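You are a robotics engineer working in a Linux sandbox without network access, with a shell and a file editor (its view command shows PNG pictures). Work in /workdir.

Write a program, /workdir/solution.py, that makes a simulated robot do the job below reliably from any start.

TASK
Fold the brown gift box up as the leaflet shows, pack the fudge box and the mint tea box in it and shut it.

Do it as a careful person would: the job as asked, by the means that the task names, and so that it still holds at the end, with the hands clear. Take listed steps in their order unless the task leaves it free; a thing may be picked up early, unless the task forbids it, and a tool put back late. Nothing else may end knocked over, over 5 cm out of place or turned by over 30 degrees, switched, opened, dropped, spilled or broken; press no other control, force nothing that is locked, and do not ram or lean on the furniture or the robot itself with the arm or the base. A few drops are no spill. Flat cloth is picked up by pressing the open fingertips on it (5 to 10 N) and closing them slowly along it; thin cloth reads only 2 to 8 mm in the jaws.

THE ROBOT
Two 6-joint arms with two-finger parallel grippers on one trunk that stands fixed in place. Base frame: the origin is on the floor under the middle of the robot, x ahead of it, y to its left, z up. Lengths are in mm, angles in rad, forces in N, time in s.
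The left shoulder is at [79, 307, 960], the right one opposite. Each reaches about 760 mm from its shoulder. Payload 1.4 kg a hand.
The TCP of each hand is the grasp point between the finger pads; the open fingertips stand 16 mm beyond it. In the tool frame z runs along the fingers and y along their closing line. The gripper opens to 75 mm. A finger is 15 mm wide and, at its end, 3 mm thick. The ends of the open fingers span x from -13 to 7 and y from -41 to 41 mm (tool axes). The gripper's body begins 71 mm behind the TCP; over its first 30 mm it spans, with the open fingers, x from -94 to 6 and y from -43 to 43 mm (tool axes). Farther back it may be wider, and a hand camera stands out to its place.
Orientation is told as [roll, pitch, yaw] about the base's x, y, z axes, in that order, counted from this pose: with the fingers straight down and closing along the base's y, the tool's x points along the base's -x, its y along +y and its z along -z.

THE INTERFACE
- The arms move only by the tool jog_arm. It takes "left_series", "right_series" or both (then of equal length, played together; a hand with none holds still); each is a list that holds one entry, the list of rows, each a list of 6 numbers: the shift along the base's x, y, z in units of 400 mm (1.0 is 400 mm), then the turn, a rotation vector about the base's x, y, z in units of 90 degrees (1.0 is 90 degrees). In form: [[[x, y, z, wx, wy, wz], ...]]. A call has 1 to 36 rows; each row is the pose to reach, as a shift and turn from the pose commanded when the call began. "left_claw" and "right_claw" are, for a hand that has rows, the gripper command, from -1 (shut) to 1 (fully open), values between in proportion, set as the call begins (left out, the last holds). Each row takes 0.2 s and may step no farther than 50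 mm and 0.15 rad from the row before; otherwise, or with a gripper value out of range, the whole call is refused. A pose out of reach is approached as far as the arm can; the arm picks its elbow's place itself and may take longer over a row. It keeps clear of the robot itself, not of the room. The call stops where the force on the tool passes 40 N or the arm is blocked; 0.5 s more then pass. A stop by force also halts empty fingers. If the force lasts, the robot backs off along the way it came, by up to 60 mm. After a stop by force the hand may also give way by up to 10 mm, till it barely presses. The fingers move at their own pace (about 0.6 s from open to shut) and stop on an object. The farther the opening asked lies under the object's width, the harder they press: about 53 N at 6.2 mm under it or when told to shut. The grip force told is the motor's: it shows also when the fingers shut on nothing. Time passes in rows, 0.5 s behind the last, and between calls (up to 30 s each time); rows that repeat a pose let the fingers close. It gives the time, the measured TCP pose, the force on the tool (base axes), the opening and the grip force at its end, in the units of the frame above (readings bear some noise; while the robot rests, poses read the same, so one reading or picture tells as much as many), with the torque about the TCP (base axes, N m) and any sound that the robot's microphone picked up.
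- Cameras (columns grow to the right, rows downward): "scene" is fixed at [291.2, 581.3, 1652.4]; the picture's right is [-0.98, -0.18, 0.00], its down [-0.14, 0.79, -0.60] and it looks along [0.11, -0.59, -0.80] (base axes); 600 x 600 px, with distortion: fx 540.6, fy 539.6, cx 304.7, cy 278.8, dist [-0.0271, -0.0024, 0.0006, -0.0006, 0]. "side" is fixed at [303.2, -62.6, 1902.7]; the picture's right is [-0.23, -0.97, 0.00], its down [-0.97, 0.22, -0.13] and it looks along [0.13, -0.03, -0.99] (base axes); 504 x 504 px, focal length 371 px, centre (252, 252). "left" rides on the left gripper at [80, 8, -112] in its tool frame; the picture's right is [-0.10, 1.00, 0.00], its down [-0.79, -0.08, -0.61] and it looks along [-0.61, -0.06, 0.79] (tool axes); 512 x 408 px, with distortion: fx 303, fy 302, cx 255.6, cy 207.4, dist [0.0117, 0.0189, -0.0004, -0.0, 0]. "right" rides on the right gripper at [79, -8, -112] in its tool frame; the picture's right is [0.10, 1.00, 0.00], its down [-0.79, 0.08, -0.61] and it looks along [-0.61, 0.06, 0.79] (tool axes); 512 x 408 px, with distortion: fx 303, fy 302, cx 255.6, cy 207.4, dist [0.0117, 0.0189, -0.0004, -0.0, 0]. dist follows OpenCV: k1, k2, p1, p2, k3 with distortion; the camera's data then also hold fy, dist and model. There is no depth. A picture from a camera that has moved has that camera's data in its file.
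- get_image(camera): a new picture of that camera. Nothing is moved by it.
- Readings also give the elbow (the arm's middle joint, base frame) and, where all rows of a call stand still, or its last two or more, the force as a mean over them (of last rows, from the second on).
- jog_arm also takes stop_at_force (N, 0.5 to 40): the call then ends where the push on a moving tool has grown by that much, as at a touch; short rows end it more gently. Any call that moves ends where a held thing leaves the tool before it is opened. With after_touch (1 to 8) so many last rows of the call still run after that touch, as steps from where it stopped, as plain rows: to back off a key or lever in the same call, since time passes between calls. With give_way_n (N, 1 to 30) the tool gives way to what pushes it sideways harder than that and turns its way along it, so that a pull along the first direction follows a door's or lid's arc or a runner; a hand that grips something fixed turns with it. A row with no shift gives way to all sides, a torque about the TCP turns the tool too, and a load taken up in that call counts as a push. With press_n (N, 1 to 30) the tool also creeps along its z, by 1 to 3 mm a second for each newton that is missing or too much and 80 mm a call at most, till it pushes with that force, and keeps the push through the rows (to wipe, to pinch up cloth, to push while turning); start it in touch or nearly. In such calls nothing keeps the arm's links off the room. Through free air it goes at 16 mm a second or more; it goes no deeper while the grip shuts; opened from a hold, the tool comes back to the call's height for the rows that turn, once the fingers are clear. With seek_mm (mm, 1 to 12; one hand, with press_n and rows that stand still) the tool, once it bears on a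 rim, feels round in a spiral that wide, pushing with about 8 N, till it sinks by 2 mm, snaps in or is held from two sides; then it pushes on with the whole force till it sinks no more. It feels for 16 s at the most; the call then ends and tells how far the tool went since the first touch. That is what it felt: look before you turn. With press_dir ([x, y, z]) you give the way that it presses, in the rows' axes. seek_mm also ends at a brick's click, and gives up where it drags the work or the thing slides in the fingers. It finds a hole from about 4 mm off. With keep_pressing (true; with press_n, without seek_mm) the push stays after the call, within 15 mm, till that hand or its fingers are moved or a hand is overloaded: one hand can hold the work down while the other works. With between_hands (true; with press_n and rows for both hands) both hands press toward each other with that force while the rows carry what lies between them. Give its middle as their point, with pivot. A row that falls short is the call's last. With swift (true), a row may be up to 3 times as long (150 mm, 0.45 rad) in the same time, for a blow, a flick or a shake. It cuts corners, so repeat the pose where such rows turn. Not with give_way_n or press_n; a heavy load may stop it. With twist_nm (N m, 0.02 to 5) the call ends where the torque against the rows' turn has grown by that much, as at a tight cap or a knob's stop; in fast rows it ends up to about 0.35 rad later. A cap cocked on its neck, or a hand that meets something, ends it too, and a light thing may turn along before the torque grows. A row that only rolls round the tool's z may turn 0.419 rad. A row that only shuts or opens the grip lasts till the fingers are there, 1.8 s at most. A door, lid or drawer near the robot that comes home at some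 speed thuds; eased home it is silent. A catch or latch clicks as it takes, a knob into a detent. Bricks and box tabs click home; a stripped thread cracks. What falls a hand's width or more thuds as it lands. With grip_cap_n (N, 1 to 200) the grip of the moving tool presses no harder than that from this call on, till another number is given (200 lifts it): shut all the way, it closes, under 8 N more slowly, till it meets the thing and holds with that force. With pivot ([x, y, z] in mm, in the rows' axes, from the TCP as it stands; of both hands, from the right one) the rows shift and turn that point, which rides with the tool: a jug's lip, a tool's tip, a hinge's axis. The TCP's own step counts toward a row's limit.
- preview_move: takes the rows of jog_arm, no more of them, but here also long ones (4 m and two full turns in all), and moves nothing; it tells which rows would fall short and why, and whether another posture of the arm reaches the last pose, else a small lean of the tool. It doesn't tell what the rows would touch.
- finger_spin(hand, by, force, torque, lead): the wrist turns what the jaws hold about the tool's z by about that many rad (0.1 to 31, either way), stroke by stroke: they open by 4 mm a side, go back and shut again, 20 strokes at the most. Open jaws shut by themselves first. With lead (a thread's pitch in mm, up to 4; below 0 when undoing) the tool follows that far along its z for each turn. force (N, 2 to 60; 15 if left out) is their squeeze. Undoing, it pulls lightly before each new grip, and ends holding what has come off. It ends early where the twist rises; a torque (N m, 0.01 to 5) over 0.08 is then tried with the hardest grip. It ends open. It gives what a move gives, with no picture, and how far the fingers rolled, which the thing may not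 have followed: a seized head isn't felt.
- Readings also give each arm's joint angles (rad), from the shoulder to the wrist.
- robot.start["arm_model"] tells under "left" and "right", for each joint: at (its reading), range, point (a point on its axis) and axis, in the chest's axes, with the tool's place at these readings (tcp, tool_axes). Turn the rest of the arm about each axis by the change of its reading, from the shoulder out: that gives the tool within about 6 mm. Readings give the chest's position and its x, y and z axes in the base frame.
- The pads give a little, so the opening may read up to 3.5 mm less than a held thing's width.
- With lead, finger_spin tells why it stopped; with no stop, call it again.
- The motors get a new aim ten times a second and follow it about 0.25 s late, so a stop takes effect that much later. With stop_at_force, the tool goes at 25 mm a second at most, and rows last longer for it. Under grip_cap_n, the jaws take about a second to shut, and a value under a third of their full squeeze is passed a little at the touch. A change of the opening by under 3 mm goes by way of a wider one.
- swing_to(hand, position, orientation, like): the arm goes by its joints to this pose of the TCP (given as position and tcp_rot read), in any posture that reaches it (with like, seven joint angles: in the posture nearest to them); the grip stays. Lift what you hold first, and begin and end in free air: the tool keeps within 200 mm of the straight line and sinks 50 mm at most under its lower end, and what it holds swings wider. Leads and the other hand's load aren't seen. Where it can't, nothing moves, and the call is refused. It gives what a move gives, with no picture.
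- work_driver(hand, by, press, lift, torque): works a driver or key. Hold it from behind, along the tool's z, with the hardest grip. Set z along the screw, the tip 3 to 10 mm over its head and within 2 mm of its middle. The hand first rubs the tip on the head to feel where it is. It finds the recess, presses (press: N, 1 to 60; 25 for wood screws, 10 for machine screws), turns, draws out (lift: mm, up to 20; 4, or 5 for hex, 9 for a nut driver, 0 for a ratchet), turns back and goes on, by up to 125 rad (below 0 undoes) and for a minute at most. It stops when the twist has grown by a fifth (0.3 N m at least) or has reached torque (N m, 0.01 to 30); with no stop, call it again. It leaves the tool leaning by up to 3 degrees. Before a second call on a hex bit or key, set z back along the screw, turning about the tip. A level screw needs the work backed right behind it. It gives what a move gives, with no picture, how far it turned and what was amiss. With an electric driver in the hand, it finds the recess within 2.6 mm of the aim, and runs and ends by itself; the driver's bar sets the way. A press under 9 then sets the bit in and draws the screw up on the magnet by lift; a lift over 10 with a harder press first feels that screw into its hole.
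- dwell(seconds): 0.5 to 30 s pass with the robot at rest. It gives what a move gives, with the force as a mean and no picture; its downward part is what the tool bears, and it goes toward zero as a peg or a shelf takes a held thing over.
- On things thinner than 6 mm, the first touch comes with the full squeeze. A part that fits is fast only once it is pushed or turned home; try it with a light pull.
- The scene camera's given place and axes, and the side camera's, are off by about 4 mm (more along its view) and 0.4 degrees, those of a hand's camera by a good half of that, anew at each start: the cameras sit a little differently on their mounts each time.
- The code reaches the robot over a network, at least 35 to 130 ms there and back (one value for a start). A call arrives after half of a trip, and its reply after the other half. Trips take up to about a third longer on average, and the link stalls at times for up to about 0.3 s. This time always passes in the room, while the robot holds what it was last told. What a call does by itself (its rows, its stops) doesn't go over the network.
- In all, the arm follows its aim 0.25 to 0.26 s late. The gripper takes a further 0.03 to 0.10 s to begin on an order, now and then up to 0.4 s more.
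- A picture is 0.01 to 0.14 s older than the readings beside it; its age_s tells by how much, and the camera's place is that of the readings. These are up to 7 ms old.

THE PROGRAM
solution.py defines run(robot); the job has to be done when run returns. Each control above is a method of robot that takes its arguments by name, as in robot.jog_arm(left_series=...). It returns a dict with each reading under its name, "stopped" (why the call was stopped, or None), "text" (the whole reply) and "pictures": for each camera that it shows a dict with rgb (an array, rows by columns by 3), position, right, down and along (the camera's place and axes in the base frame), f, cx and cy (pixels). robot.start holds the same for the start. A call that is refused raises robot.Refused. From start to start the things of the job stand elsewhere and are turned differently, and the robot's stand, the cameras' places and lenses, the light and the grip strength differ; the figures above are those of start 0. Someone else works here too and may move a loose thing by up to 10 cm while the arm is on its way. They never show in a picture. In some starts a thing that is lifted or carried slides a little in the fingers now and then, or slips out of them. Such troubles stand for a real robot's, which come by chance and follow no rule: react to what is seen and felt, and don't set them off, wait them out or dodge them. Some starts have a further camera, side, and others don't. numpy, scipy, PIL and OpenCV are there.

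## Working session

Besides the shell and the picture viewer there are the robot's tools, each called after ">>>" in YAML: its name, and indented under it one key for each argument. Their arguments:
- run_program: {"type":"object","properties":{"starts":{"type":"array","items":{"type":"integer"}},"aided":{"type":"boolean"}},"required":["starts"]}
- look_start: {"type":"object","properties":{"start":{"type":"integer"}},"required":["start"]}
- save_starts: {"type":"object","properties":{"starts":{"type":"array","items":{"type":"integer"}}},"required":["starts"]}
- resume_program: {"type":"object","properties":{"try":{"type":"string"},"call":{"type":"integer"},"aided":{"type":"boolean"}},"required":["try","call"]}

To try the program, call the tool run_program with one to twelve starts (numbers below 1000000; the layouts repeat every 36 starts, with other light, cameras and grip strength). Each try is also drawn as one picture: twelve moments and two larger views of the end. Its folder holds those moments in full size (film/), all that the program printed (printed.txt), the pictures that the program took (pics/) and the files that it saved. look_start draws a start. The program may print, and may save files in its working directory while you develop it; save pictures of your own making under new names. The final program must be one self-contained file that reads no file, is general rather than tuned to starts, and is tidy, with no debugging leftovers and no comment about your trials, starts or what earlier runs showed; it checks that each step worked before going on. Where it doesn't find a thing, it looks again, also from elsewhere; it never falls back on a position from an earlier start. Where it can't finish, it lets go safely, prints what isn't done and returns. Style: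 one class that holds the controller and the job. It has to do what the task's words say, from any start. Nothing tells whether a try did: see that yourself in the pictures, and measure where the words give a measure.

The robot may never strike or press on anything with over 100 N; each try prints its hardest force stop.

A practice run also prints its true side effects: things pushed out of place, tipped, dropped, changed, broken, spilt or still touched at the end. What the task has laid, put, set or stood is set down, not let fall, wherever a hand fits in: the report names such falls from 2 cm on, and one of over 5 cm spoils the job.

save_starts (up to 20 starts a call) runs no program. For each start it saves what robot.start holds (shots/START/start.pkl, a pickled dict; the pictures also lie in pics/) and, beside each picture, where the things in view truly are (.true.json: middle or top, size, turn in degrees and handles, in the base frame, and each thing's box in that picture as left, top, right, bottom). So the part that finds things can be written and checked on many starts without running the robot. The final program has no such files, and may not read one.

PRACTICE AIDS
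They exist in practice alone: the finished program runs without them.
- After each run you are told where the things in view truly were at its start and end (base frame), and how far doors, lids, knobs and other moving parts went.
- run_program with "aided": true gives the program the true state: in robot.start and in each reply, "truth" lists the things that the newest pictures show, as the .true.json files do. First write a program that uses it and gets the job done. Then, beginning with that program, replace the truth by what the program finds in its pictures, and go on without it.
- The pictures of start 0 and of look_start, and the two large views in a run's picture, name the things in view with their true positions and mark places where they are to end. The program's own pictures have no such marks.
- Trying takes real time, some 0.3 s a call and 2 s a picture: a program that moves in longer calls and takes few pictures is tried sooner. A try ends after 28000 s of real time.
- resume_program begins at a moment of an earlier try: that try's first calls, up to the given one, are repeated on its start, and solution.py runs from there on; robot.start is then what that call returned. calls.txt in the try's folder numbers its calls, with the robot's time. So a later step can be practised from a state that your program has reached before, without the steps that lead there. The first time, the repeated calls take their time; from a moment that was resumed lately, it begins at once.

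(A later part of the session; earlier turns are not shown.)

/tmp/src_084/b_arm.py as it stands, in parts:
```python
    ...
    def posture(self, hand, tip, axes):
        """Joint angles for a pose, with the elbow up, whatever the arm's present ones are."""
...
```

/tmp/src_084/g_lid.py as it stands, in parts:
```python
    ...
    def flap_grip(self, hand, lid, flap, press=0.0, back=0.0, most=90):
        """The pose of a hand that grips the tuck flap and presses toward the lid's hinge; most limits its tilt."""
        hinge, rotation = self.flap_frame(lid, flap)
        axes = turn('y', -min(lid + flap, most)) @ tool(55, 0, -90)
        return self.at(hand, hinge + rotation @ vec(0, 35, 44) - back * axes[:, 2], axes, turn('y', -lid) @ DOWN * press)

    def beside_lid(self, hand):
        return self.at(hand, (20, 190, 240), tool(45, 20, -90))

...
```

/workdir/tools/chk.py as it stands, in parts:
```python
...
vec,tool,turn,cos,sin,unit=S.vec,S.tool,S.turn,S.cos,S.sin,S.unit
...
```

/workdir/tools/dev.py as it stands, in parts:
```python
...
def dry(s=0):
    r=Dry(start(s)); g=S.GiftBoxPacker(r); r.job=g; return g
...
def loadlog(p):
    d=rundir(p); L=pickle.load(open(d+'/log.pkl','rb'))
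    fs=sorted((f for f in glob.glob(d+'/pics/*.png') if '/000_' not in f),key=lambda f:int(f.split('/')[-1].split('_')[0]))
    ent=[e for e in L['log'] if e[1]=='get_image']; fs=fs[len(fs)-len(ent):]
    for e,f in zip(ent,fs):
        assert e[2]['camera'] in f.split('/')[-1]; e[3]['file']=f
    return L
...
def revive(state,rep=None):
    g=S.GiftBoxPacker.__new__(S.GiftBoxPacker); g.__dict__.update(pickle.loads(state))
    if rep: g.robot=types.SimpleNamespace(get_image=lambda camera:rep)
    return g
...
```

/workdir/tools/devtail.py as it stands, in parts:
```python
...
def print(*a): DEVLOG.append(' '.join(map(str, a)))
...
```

```bash
cd /workdir && cat src/e_fold.py
```

```text
    # ------------------------------------------------------------------ holding and moving the box

    def touch(self, hand, point, axes, way, push=(0, 0, 0), gap=0.0, box=None):
        """The pose in which the fingers' end, coming along this way, just meets a point."""
        corners = np.array([(x, s * (gap / 2 + 3), 0) for x in (-8, 6) for s in (1, -1)]) @ axes.T
        weights = np.exp(corners @ unit(way) / 1.5)
        return self.at(hand, point - weights @ corners / weights.sum(), axes, push, box)

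    def pad(self, hand, point, axes, finger, push=(0, 0, 0), gap=OPEN):
        """The pose in which the end of one finger's pad is at a point; finger is 1 or -1 along the tool's y."""
        return self.at(hand, point - axes[:, 1] * finger * gap / 2, axes, push)

    def hold(self, hand, spot, axes, force=20.0, above=60):
        """Sets a shut hand on the card from above and leaves it pressing there."""
        def pose(height, push=0.0):
            return self.touch(hand, vec(*spot, 3) - axes[:, 2] * (height - 3), axes, DOWN, push * DOWN)

        self.move({hand: [pose(above), pose(12)]}, gaps={hand: 0})
        self.move({hand: [pose(3), pose(3, force)]}, step=5)

    def feel_table(self, hand, pose):
        """Goes to a pose in which a finger should just touch the table, presses lightly and learns where it does."""
        tip, axes, _ = pose
        self.move({hand: [(tip + (0, 0, 10), axes, np.zeros(3)), pose, (tip, axes, 6 * DOWN)]}, step=12, rest=1)
        self.arms[hand].rise += np.clip(self.true_pose(hand)[0][2] - tip[2], -8, 8)
        self.trace(f'felt {self.arms[hand].rise:.1f}')

    def check_card(self, hand):
        if not 0.8 < self.gap(hand) < 8:
            raise RuntimeError(f'the {hand} hand has no card between its fingers')

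    def miss(self, hand):
        """Where a fingertip is, from where it should be."""
        return self.true_pose(hand)[0] - self.true_pose(hand, self.arms[hand].aim)[0]

    def astray(self, hand):
        return np.linalg.norm(self.miss(hand))

    def draw_back(self, hand, way, **options):
        """Ends a hand's push and draws it back along its fingers."""
        tip, axes, _ = self.true_pose(hand, self.arms[hand].aim)
        self.move({hand: [(tip - back * axes[:, 2], axes, np.zeros(3)) for back in (0, 15, way)]}, **options)

    def lift(self, hand, height=60, **options):
        """Takes a hand straight up."""
        tip, axes, _ = self.true_pose(hand, self.arms[hand].aim)
        self.move({hand: [(tip, axes, np.zeros(3)), (tip + (0, 0, height), axes, np.zeros(3))]}, **options)

    def drag(self, goal, force=7.0, above=60):
        """Slides the blank to a new pose under two fingertips."""
        def pose(hand, spot, box, height=3.0, push=0.0):
            point = turn('z', box[2]) @ vec(*spot, height) + (*box[:2], 0)
            return self.touch(hand, point * (1, SIDE[hand], 1), tool(22, 8, -75), DOWN, push * DOWN, box=np.zeros(3))

        def cost(hand, spot):
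            x, y, _ = middle = (self.box + goal) / 2
            room = min(20, *(self.room(hand, pose(hand, spot, box)) for box in (self.box, goal)))
            return np.linalg.norm(pose(hand, spot, middle)[0][:2] - (max(x, 350), y + SIDE[hand] * 220)) - 8 * room

        def poses(*where):
            return {hand: pose(hand, spots[hand], *where) for hand in HANDS}

        def ways(*stages):
            return {hand: [stage[hand] for stage in stages] for hand in HANDS}

        flat = SPOTS[:2] if any(self.angles.values()) else SPOTS
        spots = {hand: min(flat, key=lambda spot: cost(hand, spot)) for hand in HANDS}
        self.move(ways(poses(self.box, above), poses(self.box, 12)), gaps=dict.fromkeys(HANDS, 0))
        self.move(ways(poses(self.box, 3), poses(self.box, 3, force)), step=5)
        stages = []
        for before, box in zip(np.linspace(self.box, goal, 7), np.linspace(self.box, goal, 7)[1:]):
            start, stage = poses(before, 3), poses(box, 3, force)
            stages.append({hand: (tip, axes, push + 0.4 * force * (tip - start[hand][0]) / (np.linalg.norm(tip - start[hand][0]) + 1))
                           for hand, (tip, axes, push) in stage.items()})
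        self.move(ways(*stages), step=12)
        for _ in range(3):
            misses = {hand: (tip - self.true_pose(hand)[0]) * (1, 1, 0) for hand, (tip, _, _) in stages[-1].items()}
            self.trace('drag')
            if max(map(np.linalg.norm, misses.values())) < 4:
                break
            self.move({hand: (self.true_pose(hand, self.arms[hand].aim)[0] + misses[hand], *stages[-1][hand][1:])
                       for hand in HANDS}, step=8, rest=1)
        self.move(ways(poses(goal, 3, force), poses(goal, 3), poses(goal, 15), poses(goal, above)), step=15)
        self.box = np.array(goal, float)

    # ------------------------------------------------------------------ folding

    def trace(self, tag):
        pass

    def pinch_up(self, hand, hinge, edge, axes, angle=50, press=21.0, above=60):
        """Pinches a flat flap between its hinge and its free edge and rocks the hand, which bends the flap up."""
        hinge, edge = vec(*hinge, 3), vec(*edge, 3)
        along, width = unit(edge - hinge), np.linalg.norm(edge - hinge)
        foot = edge - (OPEN - 6) * along

        def pose(degrees, height=0.0, force=0.0, gap=OPEN):
            rock = expm(np.cross(along, -DOWN) * np.radians(degrees - tilt))
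            return self.at(hand, foot + rock @ along * gap / 2 - height * DOWN, rock @ axes, force * DOWN)

        for tilt in (2.0, 2.8, 1.0, 2.0, 3.3, 0.3):
            self.move({hand: [pose(0, above), pose(0, 35)]}, gaps={hand: OPEN}, grip_cap_n=200)
            self.measure(by=hand)
            self.move({hand: [pose(0, 10), pose(0, 5), pose(0), pose(0, 0, press)]}, step=8, rest=1)
            self.grip({hand: 0}, rows=5, grip_cap_n=14)
            gap = self.gap(hand)
            self.trace('pinched')
            if gap > width - 4:
                self.move({hand: [pose(degrees, 0, press, gap) for degrees in np.linspace(0, angle, 9)[1:]]},
                          step=8, slips=True)
                self.trace('rocked')
            if self.gap(hand) > width - 8 and gap > width - 4:
                self.move({hand: [pose(angle, 0, 4), pose(angle - 6, 0, 2), pose(angle - 12, 8), pose(angle - 25, above)]},
                          step=15, gaps={hand: OPEN}, grip_cap_n=200)
                self.renew_command()
                return
            self.lift(hand, 25, gaps={hand: self.gap(hand) + 4})
            self.renew_command()
        raise RuntimeError('a flap could not be lifted')

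    def fold_front_wall(self):
        def pose(angle, pushing=True, offset=(0, 0, 0)):
            fold = turn('y', angle)
            radius = np.interp(angle, (20, 45, 70, 90), (61, 55, 52, 44))
            sink = np.interp(angle, (20, 45, 70, 85), (15, 10, 4, 0))
            force = np.interp(angle, (20, 50, 135, 146), (3.5, 4.5, 7, 10)) * pushing
            way = turn('y', np.interp(angle, (20, 40, 70, 146), (90, 70, 70, 140)))[:, 2]
            return self.touch('right', vec(-64, 55, 1.5) + fold @ vec(-radius, 0, -1.5 - sink) + offset,
                              tool(28, np.interp(angle, (20, 50, 130), (5, 15, 25)), -90), way, force * way)

        holding = tool(33, -5, -90)
        self.move({'right': pose(20, False, (-12, 0, 90)), 'left': self.at('left', (38, 85, 80), holding)},
                  gaps=dict.fromkeys(HANDS, 0))
        self.hold('left', (38, 35), holding, 18)
        self.measure('front wall', by='right')
        if self.angles['front wall'] < 15:
            raise RuntimeError('the front wall lies too flat to get under it')
        start = np.clip(self.angles['front wall'], 20, 45)
        self.move({'right': [pose(start, False, (-12, 0, z)) for z in (40, 15, 7, 0)]}, step=20)
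        for angles in ([start], np.linspace(start, 55, 5)[1:], (65, 75, 90), (100, 110, 120), (130, 138, 146)):
            self.move({'right': [pose(angle) for angle in angles]}, step=8, rest=1)
            self.trace(angles[-1])
            if self.astray('right') > 28:
                raise RuntimeError('the front wall does not give way')
        self.wait(6)
        self.move({'right': [pose(angle, False) for angle in (120, 100, 80, 70)] + [pose(70, False, (0, 0, 70))]}, step=15)
        self.lift('left', 90)
        self.angles.update({'front wall': 86, 'floor': ROCKED})

    def fold_back_wall(self):
        def gripping(angle, out=0.0, slant=26):
            fold = turn('y', -angle)
            ear = fold @ turn('x', np.interp(angle, (35, 70, 115, 160), (8, 0, 0, -22)))
            axes = ear @ turn('z', -slant) @ tool(90)
            return self.at('left', vec(64, 100, 1.5) + ear @ vec(42, 40 + out, 0), axes)

        def under(back, height):
            axes = turn('z', -min(26, self.box[2] + 2)) @ turn('y', 4) @ tool(62)
            return self.pad('left', vec(104 + back * sin(26), 140 + back * cos(26), height), axes, 1, gap=44)

        holding = tool(30, 10, -90)
        self.swing({'left': under(45, 60)}, {'left': 44})
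        self.move({'right': self.at('right', (0, 100, 100), holding)}, gaps={'right': 0})
        self.hold('right', (15, 45), holding, 12)
        self.angles['floor'] = 0
        self.measure('back wall', 'left back ear')
        self.feel_table('left', under(42, 2.5))
        self.move({'left': [under(42, 9), under(30, 7.5), under(0, 8)]}, step=12)
        self.trace(14)
        self.move({'left': gripping(35)}, step=12, rest=3, gaps={'left': 0})
        self.trace(35)
        self.check_card('left')
        self.park('right')
        start, goal = self.box.copy(), vec(410, -45, 7)
        for angles in ((45, 55, 65, 75, 85, 95), (105, 115, 125), (135, 145, 152, 160)):
            way = []
            for angle in angles:
                self.box = start + np.clip((angle - 65) / 60, 0, 1) * (goal - start)
                way.append(gripping(angle))
            self.move({'left': way}, step=12, rest=1)
            self.trace(angle)
        self.wait(6)
        start, goal, way = self.box.copy(), vec(390, 0, 0), []
        for angle in (145, 130, 110, 95, 88):
            self.box = start + np.clip((140 - angle) / 45, 0, 1) * (goal - start)
            way.append(gripping(angle))
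        self.move({'left': way}, step=15)
        self.angles['back wall'] = 86
        self.grip({'left': 42})
        self.move({'left': [gripping(88, 30, 28), gripping(88, 60, 45)]})
        self.trace(75)

    def hold_front_wall(self, hand, place):
        """Grips the front wall from above, slides the box to this place and holds it down there."""
        axes = tool(33, 0, -90)

        def pose(back, press=0.0):
            return self.at(hand, vec(-65, 45, 35) - axes[:, 2] * back, axes, press * DOWN)

        self.move({hand: [pose(110), pose(55)]}, gaps={hand: 56})
        self.move({hand: pose(0)}, step=15)
        self.grip({hand: 0}, rows=4)
        self.check_card(hand)
        self.box = np.array(place, float)
        self.move({hand: [pose(0), pose(0, 11)]}, step=10)
        self.trace('held')

    def hold_back_ear(self, hand):
        """Grips a folded back ear lightly and presses it down on the floor, which stands the back wall upright."""
        def pose(wall, back=0.0, press=0.0):
            axes = tool(-2, 0.75 * wall - 37, 0)
            return self.at(hand, vec(64, 100, 1.5) + turn('y', -wall) @ vec(37, 0, 48) - axes[:, 2] * back, axes, press * DOWN)

        self.move({hand: [pose(70, 100), pose(70, 50)]}, gaps={hand: 50})
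        self.move({hand: pose(70)}, step=15)
        self.grip({hand: 0.6}, rows=4)
        self.trace('ear gripped')
        self.move({hand: [pose(82, 0, 2), pose(91, 0, 4), pose(91, 0, 16)]}, step=6, rest=1)
        self.trace('ear held')

    def let_go(self, hand, gap=45):
        """Ends a hand's push, opens it and draws it back along its fingers."""
        tip, axes, _ = self.true_pose(hand, self.arms[hand].aim)
        self.move({hand: (tip, axes, np.zeros(3))})
        self.grip({hand: gap}, rows=2)
        self.move({hand: (tip - 80 * axes[:, 2], axes, np.zeros(3))}, step=20)

    def sweep(self, hand, hinge, leans, force, far):
        """Sweeps a flap far inward about an upright hinge with a shut hand, so that it comes to rest square."""
        s = np.sign(hinge[0])

        def pose(angle, pushing=True, offset=(0, 0, 0)):
            axes = tool(*(np.interp(angle, (0, 90, 150), row) for row in leans))
            way = vec(-s * cos(angle), -sin(angle), 0)
            point = hinge + 44 * vec(-s * sin(angle), cos(angle), 0) - 1.5 * way + offset
            point[2] = min(point[2], 160)
            return self.touch(hand, point, axes, way, pushing * np.interp(angle, (0, 150), (0, force)) * way)

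        self.move({hand: [pose(-50, False, (0, 70, 90)), pose(-50, False, (0, 45, 25))]}, gaps={hand: 0})
        self.move({hand: [pose(angle) for angle in (-50, -25, 0, 25, 50, 75)]}, step=12)
        self.trace('half')
        self.move({hand: [pose(angle) for angle in np.linspace(95, far, 4)]}, step=10, rest=1)
        self.trace('far')
        self.wait(5)
        self.move({hand: [pose(angle, False) for angle in (125, 95, 65)] + [pose(65, False, (0, 50, 70))]}, step=15)
        self.trace('left')

    def fold_ear(self, hand, wall):
        if wall == 'back':
            self.sweep(hand, vec(65, 100, 24), ((45, 45, 45), (30, 33, 35), (20, 20, 34)), 2.2, 152)
        else:
            self.sweep(hand, vec(-65, 100, 24), ((28, 40, 42), (20, 12, -5), (-90, -85, -75)), 2.2, 152)
        self.angles[f'{hand} {wall} ear'] = 90

    def side_point(self, outer, roll, reach):
        """A point on the inner wall's outside, and the way into the card there; roll is the turn from the outer wall."""
        top, inner = outer + roll / 4, outer + roll
        way = vec(0, -sin(inner), cos(inner))
        return vec(0, 103.3 + 65 * cos(outer) + 6.7 * cos(top) + reach * cos(inner),
                   1.5 + 65 * sin(outer) + 6.7 * sin(top) + reach * sin(inner)) - 1.5 * way, way

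    def raise_side(self, hand):
        """Stands a side's outer wall up."""
        def pose(radius, angle, out, force=0.0):
            way = vec(0, -sin(angle), cos(angle))
            point = vec(0, 103.3 + radius * cos(angle), 1.5 + radius * sin(angle)) - 1.5 * way
            return self.touch(hand, point, tool(out, 25, 0), way, force * way)

        def low(v, z, out=55):
            return self.touch(hand, vec(0, v, z), tool(out, 25, 0), DOWN)

        self.move({hand: [low(265, 50), low(262, 25)]}, gaps={hand: 0})
        self.measure(hand + ' inner wall', by=hand)
        self.feel_table(hand, low(258, 0))
        self.move({hand: [low(258, 7), low(245, 6), low(222, 6)]}, step=10)
        self.move({hand: [pose(118, 10, 55), pose(117, 20, 55, 1), pose(115, 35, 52, 1), pose(113, 50, 48, 1),
                          pose(111, 62, 45, 1), pose(109, 74, 42, 1)]}, step=12, rest=4)
        self.trace('lifted')
        self.move({hand: [pose(110, 50, 48), pose(110, 28, 55), pose(100, 14, 55), pose(76, 16, 55)]}, step=15, rest=1)
        self.trace('deep')
        self.move({hand: [pose(74, angle, 58 - angle / 5, 0.5 + angle / 60) for angle in (25, 40, 55, 70, 85, 98)]}, step=10, rest=1)
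        self.trace('up')
        self.wait(5)
        self.move({hand: [pose(74, angle, 58 - angle / 5) for angle in (80, 60, 45)] + [pose(115, 48, 40)]}, step=20)
        self.trace('rests')
        self.angles[hand + ' outer wall'] = 50

    def roll_side(self, hand):
        """Rolls the inner wall over with one finger while the other backs the outer wall, and presses it home."""
        def pose(outer, roll, out, gap, back=0.0):
            point, way = self.side_point(outer, roll, 47)
            axes = tool(out, np.interp(roll, (60, 150), (28, 45)), 0)
            return self.pad(hand, point + (15, 0, 0) - (back + np.interp(roll, (30, 100), (3, 0))) * way, axes, -1, gap=gap)

        def backing(v, z, out):
            return self.pad(hand, vec(15, v, z), tool(out, 28, 0), 1, gap=66)

        if self.angles[hand + ' inner wall'] < 50:
            self.move({hand: pose(50, 21, 38, OPEN, 20)}, gaps={hand: OPEN})
            self.move({hand: [pose(50, 21, 38, OPEN), pose(90, 35, 32, OPEN), pose(92, 60, 30, OPEN)]}, step=10)
        else:
            self.move({hand: backing(185, 60, 45)}, gaps={hand: 66})
            self.move({hand: [backing(150, 32, 45), backing(125, 40, 45), backing(105, 48, 42)]}, step=10)
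        self.trace('roll 60')
        for roll, out, gap in (90, 26, 66), (120, 10, 50), (150, 0, 32), (170, 0, 17):
            self.move({hand: [pose(90, roll - 12, out + 4, gap), pose(90, roll, out, gap)]}, step=8, gaps={hand: gap}, rest=1)
            self.trace(f'roll {roll}')
            if self.astray(hand) > 24 or self.gap(hand) > gap + 8:
                raise RuntimeError('the side wall does not roll over')
            self.angles.update({hand + ' wall top': 0.2 * roll, hand + ' inner wall': 0.45 * roll})

    def press_home(self, hand):
        """Presses a rolled side wall down with the gripper's throat, squeezing it lightly, till its tabs click in."""
        def astride(top, press=0.0):
            axes = tool(0, 45, 0)
            return self.at(hand, vec(-32, 100, top) - axes @ THROAT, axes, press * DOWN)

        self.move({hand: astride(76)}, gaps={hand: 9.3}, rest=2)
        self.box[1] += SIDE[hand] * (self.place_of(hand)[1] - 100)
        self.trace('loose')
        self.arms[hand].bears = THROAT
        for press, gap in ((16, 9.3), (26, 9.3), (32, 9.3), (32, 8.6), (32, 10.5), (35, 8.0), (37, 9.3), (37, 10.5)):
            with suppress(RuntimeError):
                self.move({hand: astride(69, press)}, step=4, gaps={hand: gap}, rest=4, tries=1)
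            self.trace(f'press {press} {gap}')
            if self.clicks >= 2:
                break
        self.move({hand: astride(69)})
        self.arms[hand].bears = np.zeros(3)
        self.grip({hand: 30})
        self.lift(hand, 80)
        if self.clicks < 2:
            raise RuntimeError('its tabs did not click home')
        self.angles.update({'back wall': 88, 'front wall': 88, f'{hand} outer wall': 90, f'{hand} wall top': 80,
                            f'{hand} inner wall': 100})
        self.trace('free')
```

```bash
cd /workdir && cat src/a_head.py src/d_prep.py; cat /tmp/l7.py; cat tools/chk.py
```

```text
"""Folds a flat mailer box, packs two small boxes in it and shuts it.

The box's own frame has its origin on the table under the middle of the box's floor, u toward
the lid, v to the left and z up. Lengths are in mm, forces in N, hinge angles in degrees.
"""
import re
from contextlib import suppress
from copy import copy
from types import SimpleNamespace

import cv2
import numpy as np
from scipy.ndimage import map_coordinates
from scipy.spatial.transform import Rotation

HANDS = ('left', 'right')
SIDE = {'left': 1, 'right': -1}
OTHER = {'left': 'right', 'right': 'left'}
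TABLE = 740.0
TRUNK = (810.0, 855.0)  # the heights between which the plate under the shoulders lies
FINGERTIP = 16.0
OPEN = 75.0
DOWN = np.array([0.0, 0.0, -1.0])

# The arms: joints in use, their stiffness (N mm / rad), the lag that their friction causes, and
# the play and the share of flex that lie between the motors and the links.
JOINTS = [0, 1, 3, 4, 5, 6]
STIFFNESS = np.array([80e3, 80e3, 80e3, 10e3, 10e3, 10e3])
FRICTION = np.radians([0.4, 1.25, 0.9, 0.8, 0.6, 0.7])
PLAY = np.radians([0.13, 0.02, 0.02, 0.12, 0.12, 0.25])
FLEX = 0.07
# Spread of what the readings hide: joint offsets, sag, tool turn (degrees), tool and base shift.
HIDDEN = np.array([1, 1, 1, 2, 2, 2, 0.1, 1.5, 1.5, 2.5, 2.5, 0.5, 0.6, 0.6, 0.6, 2.5, 2.5, 2.5, 10, 10, 5])
# A finger's outline in the tool frame, from the fingertip: x, thickness, z.
FINGER = np.array([(7, 3, 0), (-8, 3, 0), (-42, 12, -40), (-66, 17, -57), (-94, 22, -66), (-94, 22, -87),
                   (7, 22, -87)], float)
ROCKED = 14.0  # how far the flat lid's weight tips the floor while only the front wall stands
LID_HINGE = np.array([66.3, 0.0, 66.5])
THROAT = np.array([7.0, 0.0, -78.0])  # the bar that spans the fingers' roots
APEX = (5.0, 2.1)  # the corner of a fingertip that its camera sees: x, and y beyond the pad

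# Places of the left hand over the table (x, y, height, then out, ahead, yaw as in tool) for the first looks.
SURVEY = [(380, 280, 240, 0, 4, -90), (300, 300, 260, 25, 25, -30), (420, 160, 260, 10, 18, -70)]
PARK = (380, 345, 190, 12, 8, -80)
CALIBRATION = [(300, 200, 230, 20, 10, 0), (300, 130, 130, 0, 25, 0), (340, 150, 130, 35, 0, 0),
               (330, 170, 150, 45, 20, 20), (390, 250, 120, 55, 10, 0), (370, 130, 150, 10, 10, 50),
               (430, 170, 140, 10, 10, -45), (380, 210, 110, 25, 0, -90), (400, 150, 170, 0, 0, -110),
               (320, 200, 190, 10, 0, -60)]

# Poses of the box (x, y, yaw): while its lid lies flat, while its sides are folded, and while it is shut.
FIRST_PLACES = np.array([(358, 35, 25), (355, 60, 30), (355, 95, 33)], float)
SIDES_PLACE = np.array([415.0, 0.0, 0.0])
LID_PLACE = np.array([400.0, 0.0, 0.0])
# Where the hands come low over the table beside the box: from and to x, from and to y.
LOW_WAYS = [(280, 490, 0, 375), (355, 435, -370, 0), (340, 480, -305, 0)]
# Where a fingertip may press on the blank to slide it.
SPOTS = [(0, 190), (0, -190), (95, 130), (95, -130), (-95, 130), (-95, -130), (190, 115), (190, -115), (200, 0), (-90, 0)]
# While the lid is carried down: its tilt, and the push toward its hinge.
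CLOSING = [(12, 2.5), (22, 2.5), (32, 2.8), (44, 2.8), (54, 2.5), (62, 2.2), (71, 2.0)]

CELL = 5.0
MAP_X, MAP_Y = np.meshgrid(np.arange(0, 1050, CELL), np.arange(-700, 700, CELL), indexing='ij')


def vec(*values):
    return np.array(values, float)


def unit(v):
    return np.asarray(v, float) / np.linalg.norm(v)


def expm(w):
    return Rotation.from_rotvec(w).as_matrix()


def logm(matrix):
    return Rotation.from_matrix(matrix).as_rotvec()


def turn(axis, degrees):
    return expm(np.eye(3)['xyz'.index(axis)] * np.radians(degrees))


def cos(degrees):
    return np.cos(np.radians(degrees))


def sin(degrees):
    return np.sin(np.radians(degrees))


def tool(out=0, ahead=0, yaw=0):
    """A left hand's axes: fingers down, turned by yaw, then leaning back and out to its side."""
    return turn('x', -out) @ turn('y', -ahead) @ turn('z', yaw) @ np.diag([-1.0, 1.0, -1.0])


def blank_panels():
    """The blank's panels, parents first: name -> parent, point on the hinge, its axis, outline."""
    def both(half):
        return half + [(u, -v) for u, v in reversed(half)]

    panels = {
        'floor': (None, (64, 0), (0, 1), both([(-64, 103.3), (64, 103.3)])),
        'front wall': ('floor', (-64, 0), (0, 1),
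                       both([(-64, 100), (-128.7, 100), (-128.7, 11), (-121, 8), (-117.7, 1)])),
        'back wall': ('floor', (64, 0), (0, -1), both([(64, 100), (129, 100)])),
        'lid': ('back wall', (129, 0), (0, -1), both([(129, 92), (253.3, 92)])),
        'tuck flap': ('lid', (253.3, 0), (0, -1), both([(253.3, 88), (293, 88), (303, 85.3), (310.3, 78), (313, 68)])),
    }
    ear = [(126, 100), (124, 135), (111, 160), (70, 160), (67, 157), (67, 100)]
    for hand, s in SIDE.items():
        for name, parent, hinge, outline in (
                ('front ear', 'front wall', 99.9, [(-u, v) for u, v in ear]),
                ('back ear', 'back wall', 99.9, ear),
                ('outer wall', 'floor', 103.3, [(-65, 103.3), (-65, 168.3), (65, 168.3), (65, 103.3)]),
                ('wall top', hand + ' outer wall', 168.3, [(-62, 168.3), (-62, 175), (62, 175), (62, 168.3)]),
                ('inner wall', hand + ' wall top', 175,
                 [(-62, 175), (-58, 238), (-46, 238), (-44, 241), (-24, 241), (-22, 238), (22, 238), (24, 241),
                  (44, 241), (46, 238), (58, 238), (62, 175)]),
                ('lid wing', 'lid', 92.1,
                 [(130, 92), (133, 103), (141, 118), (155, 131), (184, 148), (227, 148), (247, 92)])):
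            panels[f'{hand} {name}'] = (parent, (0, s * hinge), (s, 0), [(u, s * v) for u, v in outline])
    return panels


PANELS = blank_panels()
LEAFLET = (420, 193, 275)
ITEMS = {'fudge box': (110, 52, 20), 'mint tea box': (100, 55, 20)}
CORNERS = np.array([(x, y, z) for x in (-0.5, 0.5) for y in (-0.5, 0.5) for z in (0, 1)])


class GiftBoxPacker:
    """Drives the two arms, reads the cameras and does the job step by step."""

    def __init__(self, robot):
        self.robot = robot
        self.troubles = RuntimeError, ValueError, IndexError, cv2.error, robot.Refused
        self.reading = robot.start
        self.fixed = {name: np.zeros(6) for name in robot.start['pictures'] if name not in HANDS}
        self.tones = {}
        self.arms = {}
        for hand in HANDS:
            model, chest = robot.start['arm_model'][hand], np.array(robot.start['chest position'])
            axis = np.array(model['axis'])[JOINTS]
            axes = Rotation.from_matrix(np.array(model['tool_axes']).T).as_matrix()
            self.arms[hand] = SimpleNamespace(
                zero=np.array(model['at'])[JOINTS], limits=np.array(model['range'])[JOINTS],
                point=np.array(model['point'])[JOINTS] + chest, axis=axis / np.linalg.norm(axis, axis=1)[:, None],
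                tip=np.array(model['tcp']) + chest + FINGERTIP * axes[:, 2], axes=axes,
                errors=np.zeros(len(HIDDEN)), doubt=np.diag(HIDDEN ** 2.0), camera_shift=np.zeros(3),
                lag=np.zeros(6), rise=0.0, bears=np.zeros(3))
            self.forget_command(hand)
        self.unsure = False
        self.clicks = 0
        self.box = np.zeros(3)
        self.angles = dict.fromkeys(PANELS, 0.0)
        self.table = None
        self.leaflet = None
        self.items = dict.fromkeys(ITEMS)
        self.load = None


    # ------------------------------------------------------------------ getting ready

    def hover(self, place, y=0.0):
        """Both hands, open, to this place of the left hand and to its mirror image."""
        self.swing({hand: self.at(hand, place[:3], tool(*place[3:]), box=(0, y, 0)) for hand in HANDS},
                   dict.fromkeys(HANDS, OPEN))

    def park(self, *hands):
        """Takes hands, by way of a height over the walls, to where they are clear of the box and see it."""
        ways = {}
        for hand in hands or HANDS:
            tip, axes, _ = self.true_pose(hand, self.arms[hand].aim)
            goal = self.at(hand, PARK[:3], tool(*PARK[3:]), box=(0, self.box[1], 0))
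            ways[hand] = [(tip, axes, np.zeros(3)), (np.maximum(tip, (0, -np.inf, TABLE + 100)), axes, np.zeros(3)), goal]
        self.move(ways, step=40)

    def calibrate(self):
        """Finds the flat blank and learns from it where the cameras and the fingertips truly are."""
        def look_from(place):
            self.hover(place)
            return [self.look(name) for name in (*HANDS, *self.fixed)]

        for arm in self.arms.values():
            arm.errors, arm.doubt, arm.camera_shift = np.zeros(len(HIDDEN)), np.diag(HIDDEN ** 2.0), np.zeros(3)
        for place in SURVEY:
            views = look_from(place)
            if self.find_blank(views) > 0.55:
                break
        else:
            raise RuntimeError('the blank is not to be seen')
        self.align_fixed(views[2:])
        good, sightings = {hand: [] for hand in HANDS}, {hand: [] for hand in HANDS}
        for spot in CALIBRATION:
            self.hover(spot, 0.6 * self.box[1])
            for view in map(self.look, HANDS):
                if self.learn_errors(view, sightings[view.name]):
                    good[view.name].append(view)
        self.trace(f'good {[len(seen) for seen in good.values()]}')
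        before, views = self.box, look_from(place)
        self.find_blank(views)
        if np.abs(self.box - before).max() > 6 or min(map(len, good.values())) < 5:
            raise RuntimeError('the pictures of the blank do not agree')
        for hand in HANDS:
            self.learn_fingertips(hand, good[hand])
        self.map_room(views + good['left'][2:] + good['right'][2:])
import sys; sys.path.insert(0,'/tmp')
from d import *
import chk
A={'front wall':88,'back wall':88}
for h in S.HANDS: A.update({h+' outer wall':90,h+' wall top':80,h+' inner wall':100,h+' front ear':90,h+' back ear':90,h+' lid wing':87})
for box,lid,flap in (((400,0,0),10,60),((418,17,-11),25,58),((435,-20,6),35,58),((380,0,0),40,60),((400,0,0),50,60)):
    print(box,lid,flap); g=setup(box,{**A,'lid':lid,'tuck flap':flap}); g.wait=lambda s:0; g.check_card=lambda h:0
    try: g.raise_lid('right'); g.park()
    except Exception as e: import traceback; print(traceback.format_exc()[-300:])
"""offline clearance checks and drawings"""
from dev import *
from scipy.spatial import cKDTree, ConvexHull
vec,tool,turn,cos,sin,unit=S.vec,S.tool,S.turn,S.cos,S.sin,S.unit
def hullpts(P,d=4):
    H=ConvexHull(P,qhull_options='QJ'); out=[]
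    for t in H.simplices:
        a,b,c=P[t]; n=int(max(np.linalg.norm(b-a),np.linalg.norm(c-a),np.linalg.norm(c-b))/d)+1
        i,j=np.meshgrid(np.arange(n+1),np.arange(n+1)); m=i+j<=n
        out.append(a+np.outer(i[m]/n,b-a)+np.outer(j[m]/n,c-a))
    return np.unique(np.round(np.vstack(out)/2)*2,axis=0)
F=S.FINGER
FS=[np.r_[F*(1,0,1),F][[0,1,2,k,6,7,8,9,k+7,13]] for k in (2,)]+[np.array([(x,y*t,z) for x,t,z in ((7,12,-40),(-42,12,-40),(-66,17,-57),(-94,22,-66),(-94,22,-87),(7,22,-87)) for y in (0,1)],float)]
FS[0]=np.array([(x,y*t,z) for x,t,z in ((7,3,0),(-8,3,0),(-42,12,-40),(7,12,-40)) for y in (0,1)],float)
FP=np.vstack([hullpts(f) for f in FS]); BODY=np.array([(x,y,z) for x in (-94,6) for y in (-43,43) for z in (-87,-112)],float); BP=hullpts(BODY,6)
def parts(g,hand,q,gap):
    tip,axes,_=g.true_pose(hand,q); _,_,axis,point=g.chain(hand,q); W=lambda P:tip+P@axes.T
    out={}
    for s,n in ((1,'f+'),(-1,'f-')):
        P=FP*(1,s,1)+(0,s*gap/2,0); far=P[:,2]<-14
        out[n]=(W(P[far]),0); out['tip'+n[1]]=(W(P[~far]),0)
    out['body']=(W(BP),0)
    wrist,cam=W(vec(-44,0,-125)),W(vec(80,0,-128))
    elbow=point[2]+55*unit(np.cross(point[3]-point[2],axis[2])*np.sign(axis[2]@np.cross(point[2]-point[1],point[3]-point[2])))
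    for n,a,b,r in (('upper',point[1],point[2],42),('fore',elbow,point[3],36),('j4',point[3],point[4],36),('wrist',point[4],W(vec(-44,0,-140)),33),('stalk',wrist,cam,5),('cam',cam,cam,16),('j5',point[4]-40*axis[4],point[4]+42*axis[4],35)):
        out[n]=(np.linspace(a,b,12),r)
    return out
def polypts(P,d=3):
    n=np.cross(P[1]-P[0],P[2]-P[0]); e1=unit(P[1]-P[0]); e2=unit(np.cross(n,e1)); Q=np.c_[(P-P[0])@e1,(P-P[0])@e2].astype(np.float32)
    G=np.array([(x,y) for x in np.arange(Q[:,0].min(),Q[:,0].max(),d) for y in np.arange(Q[:,1].min(),Q[:,1].max(),d) if cv2.pointPolygonTest(Q,(float(x),float(y)),False)>=0]).reshape(-1,2)
    return np.vstack([P[0]+np.outer(G[:,0],e1)+np.outer(G[:,1],e2),np.linspace(P,np.roll(P,-1,0),40).reshape(-1,3)])
def sh(n): return ''.join(w[0].upper() if w in S.HANDS else w[:2] for w in n.split())
LOC={}
def panelpts(g,angles):
    out={}
    for (n,pn),P in zip(S.PANELS.items(),g.panels(angles=angles)):
        O=np.c_[np.array(pn[3],float),np.zeros(len(P))]
        if n not in LOC: LOC[n]=polypts(O)
        A=np.linalg.lstsq(np.c_[O[:,:2],np.ones(len(O))],P,rcond=None)[0]
        out[n]=np.c_[LOC[n][:,:2],np.ones(len(LOC[n]))]@A
    return out
def trunk(X): return np.linalg.norm(np.clip(np.c_[X[:,0]-150,np.abs(X[:,2]-825)-15,np.abs(X[:,1])-450],0,None),axis=1).min()
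FRAMES=[]
def check(g,tag,poses,angles=None,lim=6,qs=None,draw=True):
    """poses: hand -> (pose, gap)"""
    msg=[];P={};Q={}
    for h,(pose,gap) in poses.items():
        q=qs[h] if qs else g.posture(h,*pose[:2])
        if q is None: msg.append(f'{h} UNREACHABLE'); continue
        L=g.arms[h].limits; m=np.degrees(np.minimum(q-L[:,0],L[:,1]-q)); msg.append(f'{h[0]} j{m.argmin()+1}:{m.min():.0f}')
        P[h]=parts(g,h,q,gap); Q[h]=(q,gap)
    pp={n:cKDTree(x) for n,x in panelpts(g,angles).items()}
    for h,ps in P.items():
        for n,(X,r) in ps.items():
            z=X[:,2].min()-r-740
            if z<lim and not (n[:3]=='tip' and z>-2.5): msg.append(f'{h[0]}.{n}/table {z:.0f}')
            for pn,T in pp.items():
                d=T.query(X,distance_upper_bound=r+lim+2)[0].min()-r-1.5
                if d<lim: msg.append(f'{h[0]}.{n}/{sh(pn)} {d:.0f}')
            d=trunk(X)-r
            if d<30 and n not in('upper',): msg.append(f'{h[0]}.{n}/trunk {d:.0f}')
    if len(P)==2:
        best=min((cKDTree(X).query(Y)[0].min()-r-s,n,m) for n,(X,r) in P['left'].items() for m,(Y,s) in P['right'].items())
        if best[0]<50: msg.append(f'ARMS {best[1]}/{best[2]} {best[0]:.0f}')
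    print(tag,'|',', '.join(msg))
    if draw: FRAMES.append((tag,g.box.copy(),g.panels(angles=angles),P))
def render(frames=None,views=((-60,25),),w=400,cols=4,span=620,path='/workdir/v/a.png'):
    ims=[]
    for tag,box,polys,P in frames or FRAMES:
        for az,el in views:
            d=turn('z',box[2]+az)@vec(cos(el),0,-sin(el)); r=unit(np.cross(d,(0,0,1))); up=np.cross(r,d); c=vec(box[0],box[1],830); k=w/span
            pr=lambda X:np.c_[(X-c)@r*k+w/2,w*.4-(X-c)@up*k]
            im=np.full((int(w*.75),w,3),235,np.uint8); items=[]
            for p in polys: items.append(((p.mean(0)-c)@d+(300 if p[:,2].max()<745 else 0),'p',p,None))
            for h,ps in P.items():
                for n,(X,rad) in ps.items():
                    if n in('upper',): continue
                    items.append(((X.mean(0)-c)@d,'s',X,(rad,(160,90,60) if h=='left' else (60,60,170))))
            for _,t,X,e in sorted(items,key=lambda x:-x[0]):
                ov=im.copy()
                if t=='p': q=pr(X).astype(np.int32); cv2.fillPoly(ov,[q],(120,170,210)); col=(40,70,110)
                else:
                    q=pr(X); col=e[1]
                    if e[0]: q=(q[:,None]+e[0]*k*np.c_[np.cos(np.arange(0,6.3,.4)),np.sin(np.arange(0,6.3,.4))]).reshape(-1,2)
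                    q=cv2.convexHull(q.astype(np.int32)); cv2.fillPoly(ov,[q],tuple(x+60 for x in col))
                im=cv2.addWeighted(im,.35,ov,.65,0); cv2.polylines(im,[q],True,col,1,cv2.LINE_AA)
            cv2.putText(im,tag,(4,14),0,.45,(0,0,0)); ims.append(im)
    sheet(ims,cols,path=path)

def watch(g,verbose=True,panels=True):
    """checks every call of a dry run: joint margins, trunk, other arm (aimed and commanded poses), panels"""
    play=g.play; gaps={h:g.gap(h) for h in S.HANDS}; g.calls=0; g.warn=[]
    def cmd(h,q,push): return q+push@g.true_pose(h,q)[2][:3]/S.STIFFNESS
    def thin(ps): return {n:(X if r else X[::4],r) for n,(X,r) in ps.items()}
    def p2(paths,gp=None,**o):
        gaps.update(gp or {}); n=len(next(iter(paths.values()))); worst={}; hit={}
        pp={k:cKDTree(x) for k,x in panelpts(g,None).items()} if panels else {}
        def note(k,d,w):
            if d<worst.get(k,(1e9,))[0]: worst[k]=(d,w)
        for i in sorted({*range(0,n,2),n-1}):
            st={h:paths[h][i] if h in paths else (g.arms[h].aim,g.arms[h].push) for h in S.HANDS}
            for kind in ('aim','cmd'):
                if kind=='cmd' and not any(np.any(p) for _,p in st.values()): continue
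                Q={h:q if kind=='aim' else cmd(h,q,p) for h,(q,p) in st.items()}; P={h:thin(parts(g,h,Q[h],gaps[h])) for h in Q}
                for h in paths:
                    L=g.arms[h].limits; m=np.degrees(np.minimum(Q[h]-L[:,0],L[:,1]-Q[h])); note('joint',m.min(),f'{h[0]}{m.argmin()+1}')
                    for nm,(X,r) in P[h].items():
                        if nm!='upper': note('trunk',trunk(X)-r,f'{h[0]}.{nm}/{kind}')
                        if kind=='aim':
                            if nm[:3]!='tip': note('table',X[:,2].min()-r-740,f'{h[0]}.{nm}')
                            for pn,T in pp.items():
                                d=T.query(X,distance_upper_bound=r+8)[0].min()-r-1.5
                                if d<3 and nm[:3]!='tip': hit[f'{h[0]}.{nm}/{sh(pn)}']=1
                A={h:(np.vstack([X for X,r in P[h].values()]),np.concatenate([[r]*len(X) for X,r in P[h].values()]),sum([[k]*len(X) for k,(X,r) in P[h].items()],[])) for h in P}
                from scipy.spatial.distance import cdist
                D=cdist(A['left'][0],A['right'][0])-A['left'][1][:,None]-A['right'][1]; a,b=np.unravel_index(D.argmin(),D.shape); note('arms',D[a,b],f"{A['left'][2][a]}/{A['right'][2][b]}/{kind}")
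        play(paths,gp,**o); g.calls+=1
        lim=dict(joint=8,trunk=32,table=4,arms=30); msg=[f'{k} {d:.0f} {w}' for k,(d,w) in worst.items() if d<lim[k]]+list(hit)
        if msg:
            fr=sys._getframe(1); names=[]
            while fr and len(names)<3:
                if fr.f_code.co_name not in('move','swing','<module>'): names.append(fr.f_code.co_name)
                fr=fr.f_back
            g.warn.append(msg)
            if verbose: print(f'call {g.calls}','<'.join(names[:2]),':',', '.join(msg))
    g.play=p2; g.measure=lambda *a,**k:1.0
    def frame(tag,angles=None): FRAMES.append((tag,g.box.copy(),g.panels(angles=angles),{h:parts(g,h,g.arms[h].aim,gaps[h]) for h in S.HANDS}))
    g.frame=frame; return g
def drawparts(g,v,im,hands=S.HANDS,k=1):
    for h in hands:
        for n,(X,r) in parts(g,h,g.joints(h),g.gap(h)).items():
            q,d=g.project(v,X)
            if d.min()<30: continue
            if r: q=(q[:,None]+(r*v.focal[0]/d)[:,None,None]*np.c_[np.cos(np.arange(0,6.3,.3)),np.sin(np.arange(0,6.3,.3))]).reshape(-1,2)
            cv2.polylines(im,[cv2.convexHull((q*k).astype(np.int32))],True,(0,255,255),1,cv2.LINE_AA)
    return im

from scipy.spatial.distance import cdist
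def cloud(g,h,pose,gap,cmd=False,q=None):
    q=g.posture(h,*pose[:2]) if q is None else q
    if q is None: return None
    if cmd: q=q+pose[2]@g.true_pose(h,q)[2][:3]/S.STIFFNESS
    L=g.arms[h].limits; ps={n:(X if r else X[::6],r) for n,(X,r) in parts(g,h,q,gap).items() if n!='upper'}
    return types.SimpleNamespace(q=q,X=np.vstack([X for X,r in ps.values()]),r=np.concatenate([[r]*len(X) for X,r in ps.values()]),n=np.array(sum([[k]*len(X) for k,(X,r) in ps.items()],[])),margin=np.degrees(np.minimum(q-L[:,0],L[:,1]-q)).min())
def apart(a,b): return (cdist(a.X,b.X)-a.r[:,None]-b.r).min()
def ctrunk(a): return (np.linalg.norm(np.clip(np.c_[a.X[:,0]-150,np.abs(a.X[:,2]-825)-15,np.abs(a.X[:,1])-450],0,None),axis=1)-a.r).min()
def ctable(a): m=~np.char.startswith(a.n,'tip'); return (a.X[m,2]-a.r[m]).min()-740
def cpanel(a,T,skiptip=False):
    m=~np.char.startswith(a.n,'tip') if skiptip else slice(None); return (T.query(a.X[m])[0]-a.r[m]).min()-1.5
```

```bash
cd /workdir && cat > /tmp/w1.py <<'EOF'
import sys; sys.path.insert(0,'/workdir/tools')
from chk import *
np.set_printoptions(precision=1,suppress=True,linewidth=160)
for run in sys.argv[1:]:
    L=loadlog(run)
    for step,hand in ((14,'right'),(15,'left')):
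        g=revive(L['marks'][step][1]); dry(g)
        print(run,step,g.box, g.angles['lid'], g.angles['tuck flap'], 'limits',np.degrees(g.arms[hand].limits).T.tolist() if step==14 and run==sys.argv[1] else '')
        g.box=vec(403,-3,-2)
        ang=g.angles['lid']-2,g.angles['tuck flap']
        for back in (0,40,75,85):
            p=g.flap_grip(hand,*ang,0,back,86); q=g.posture(hand,*p[:2])
            print('  ',back,p[0], None if q is None else np.degrees(q))
        p=g.beside_lid(hand); q=g.posture(hand,*p[:2]); print('   beside',p[0],np.degrees(q))
        print('   errors',g.arms[hand].errors)
EOF
python3 /tmp/w1.py 084_start69 084_start57 084_start61
```

```text
Traceback (most recent call last):
  File "/tmp/w1.py", line 7, in <module>
    g=revive(L['marks'][step][1]); dry(g)
             ~~~~~~~~~~^^^^^^
KeyError: 14
```

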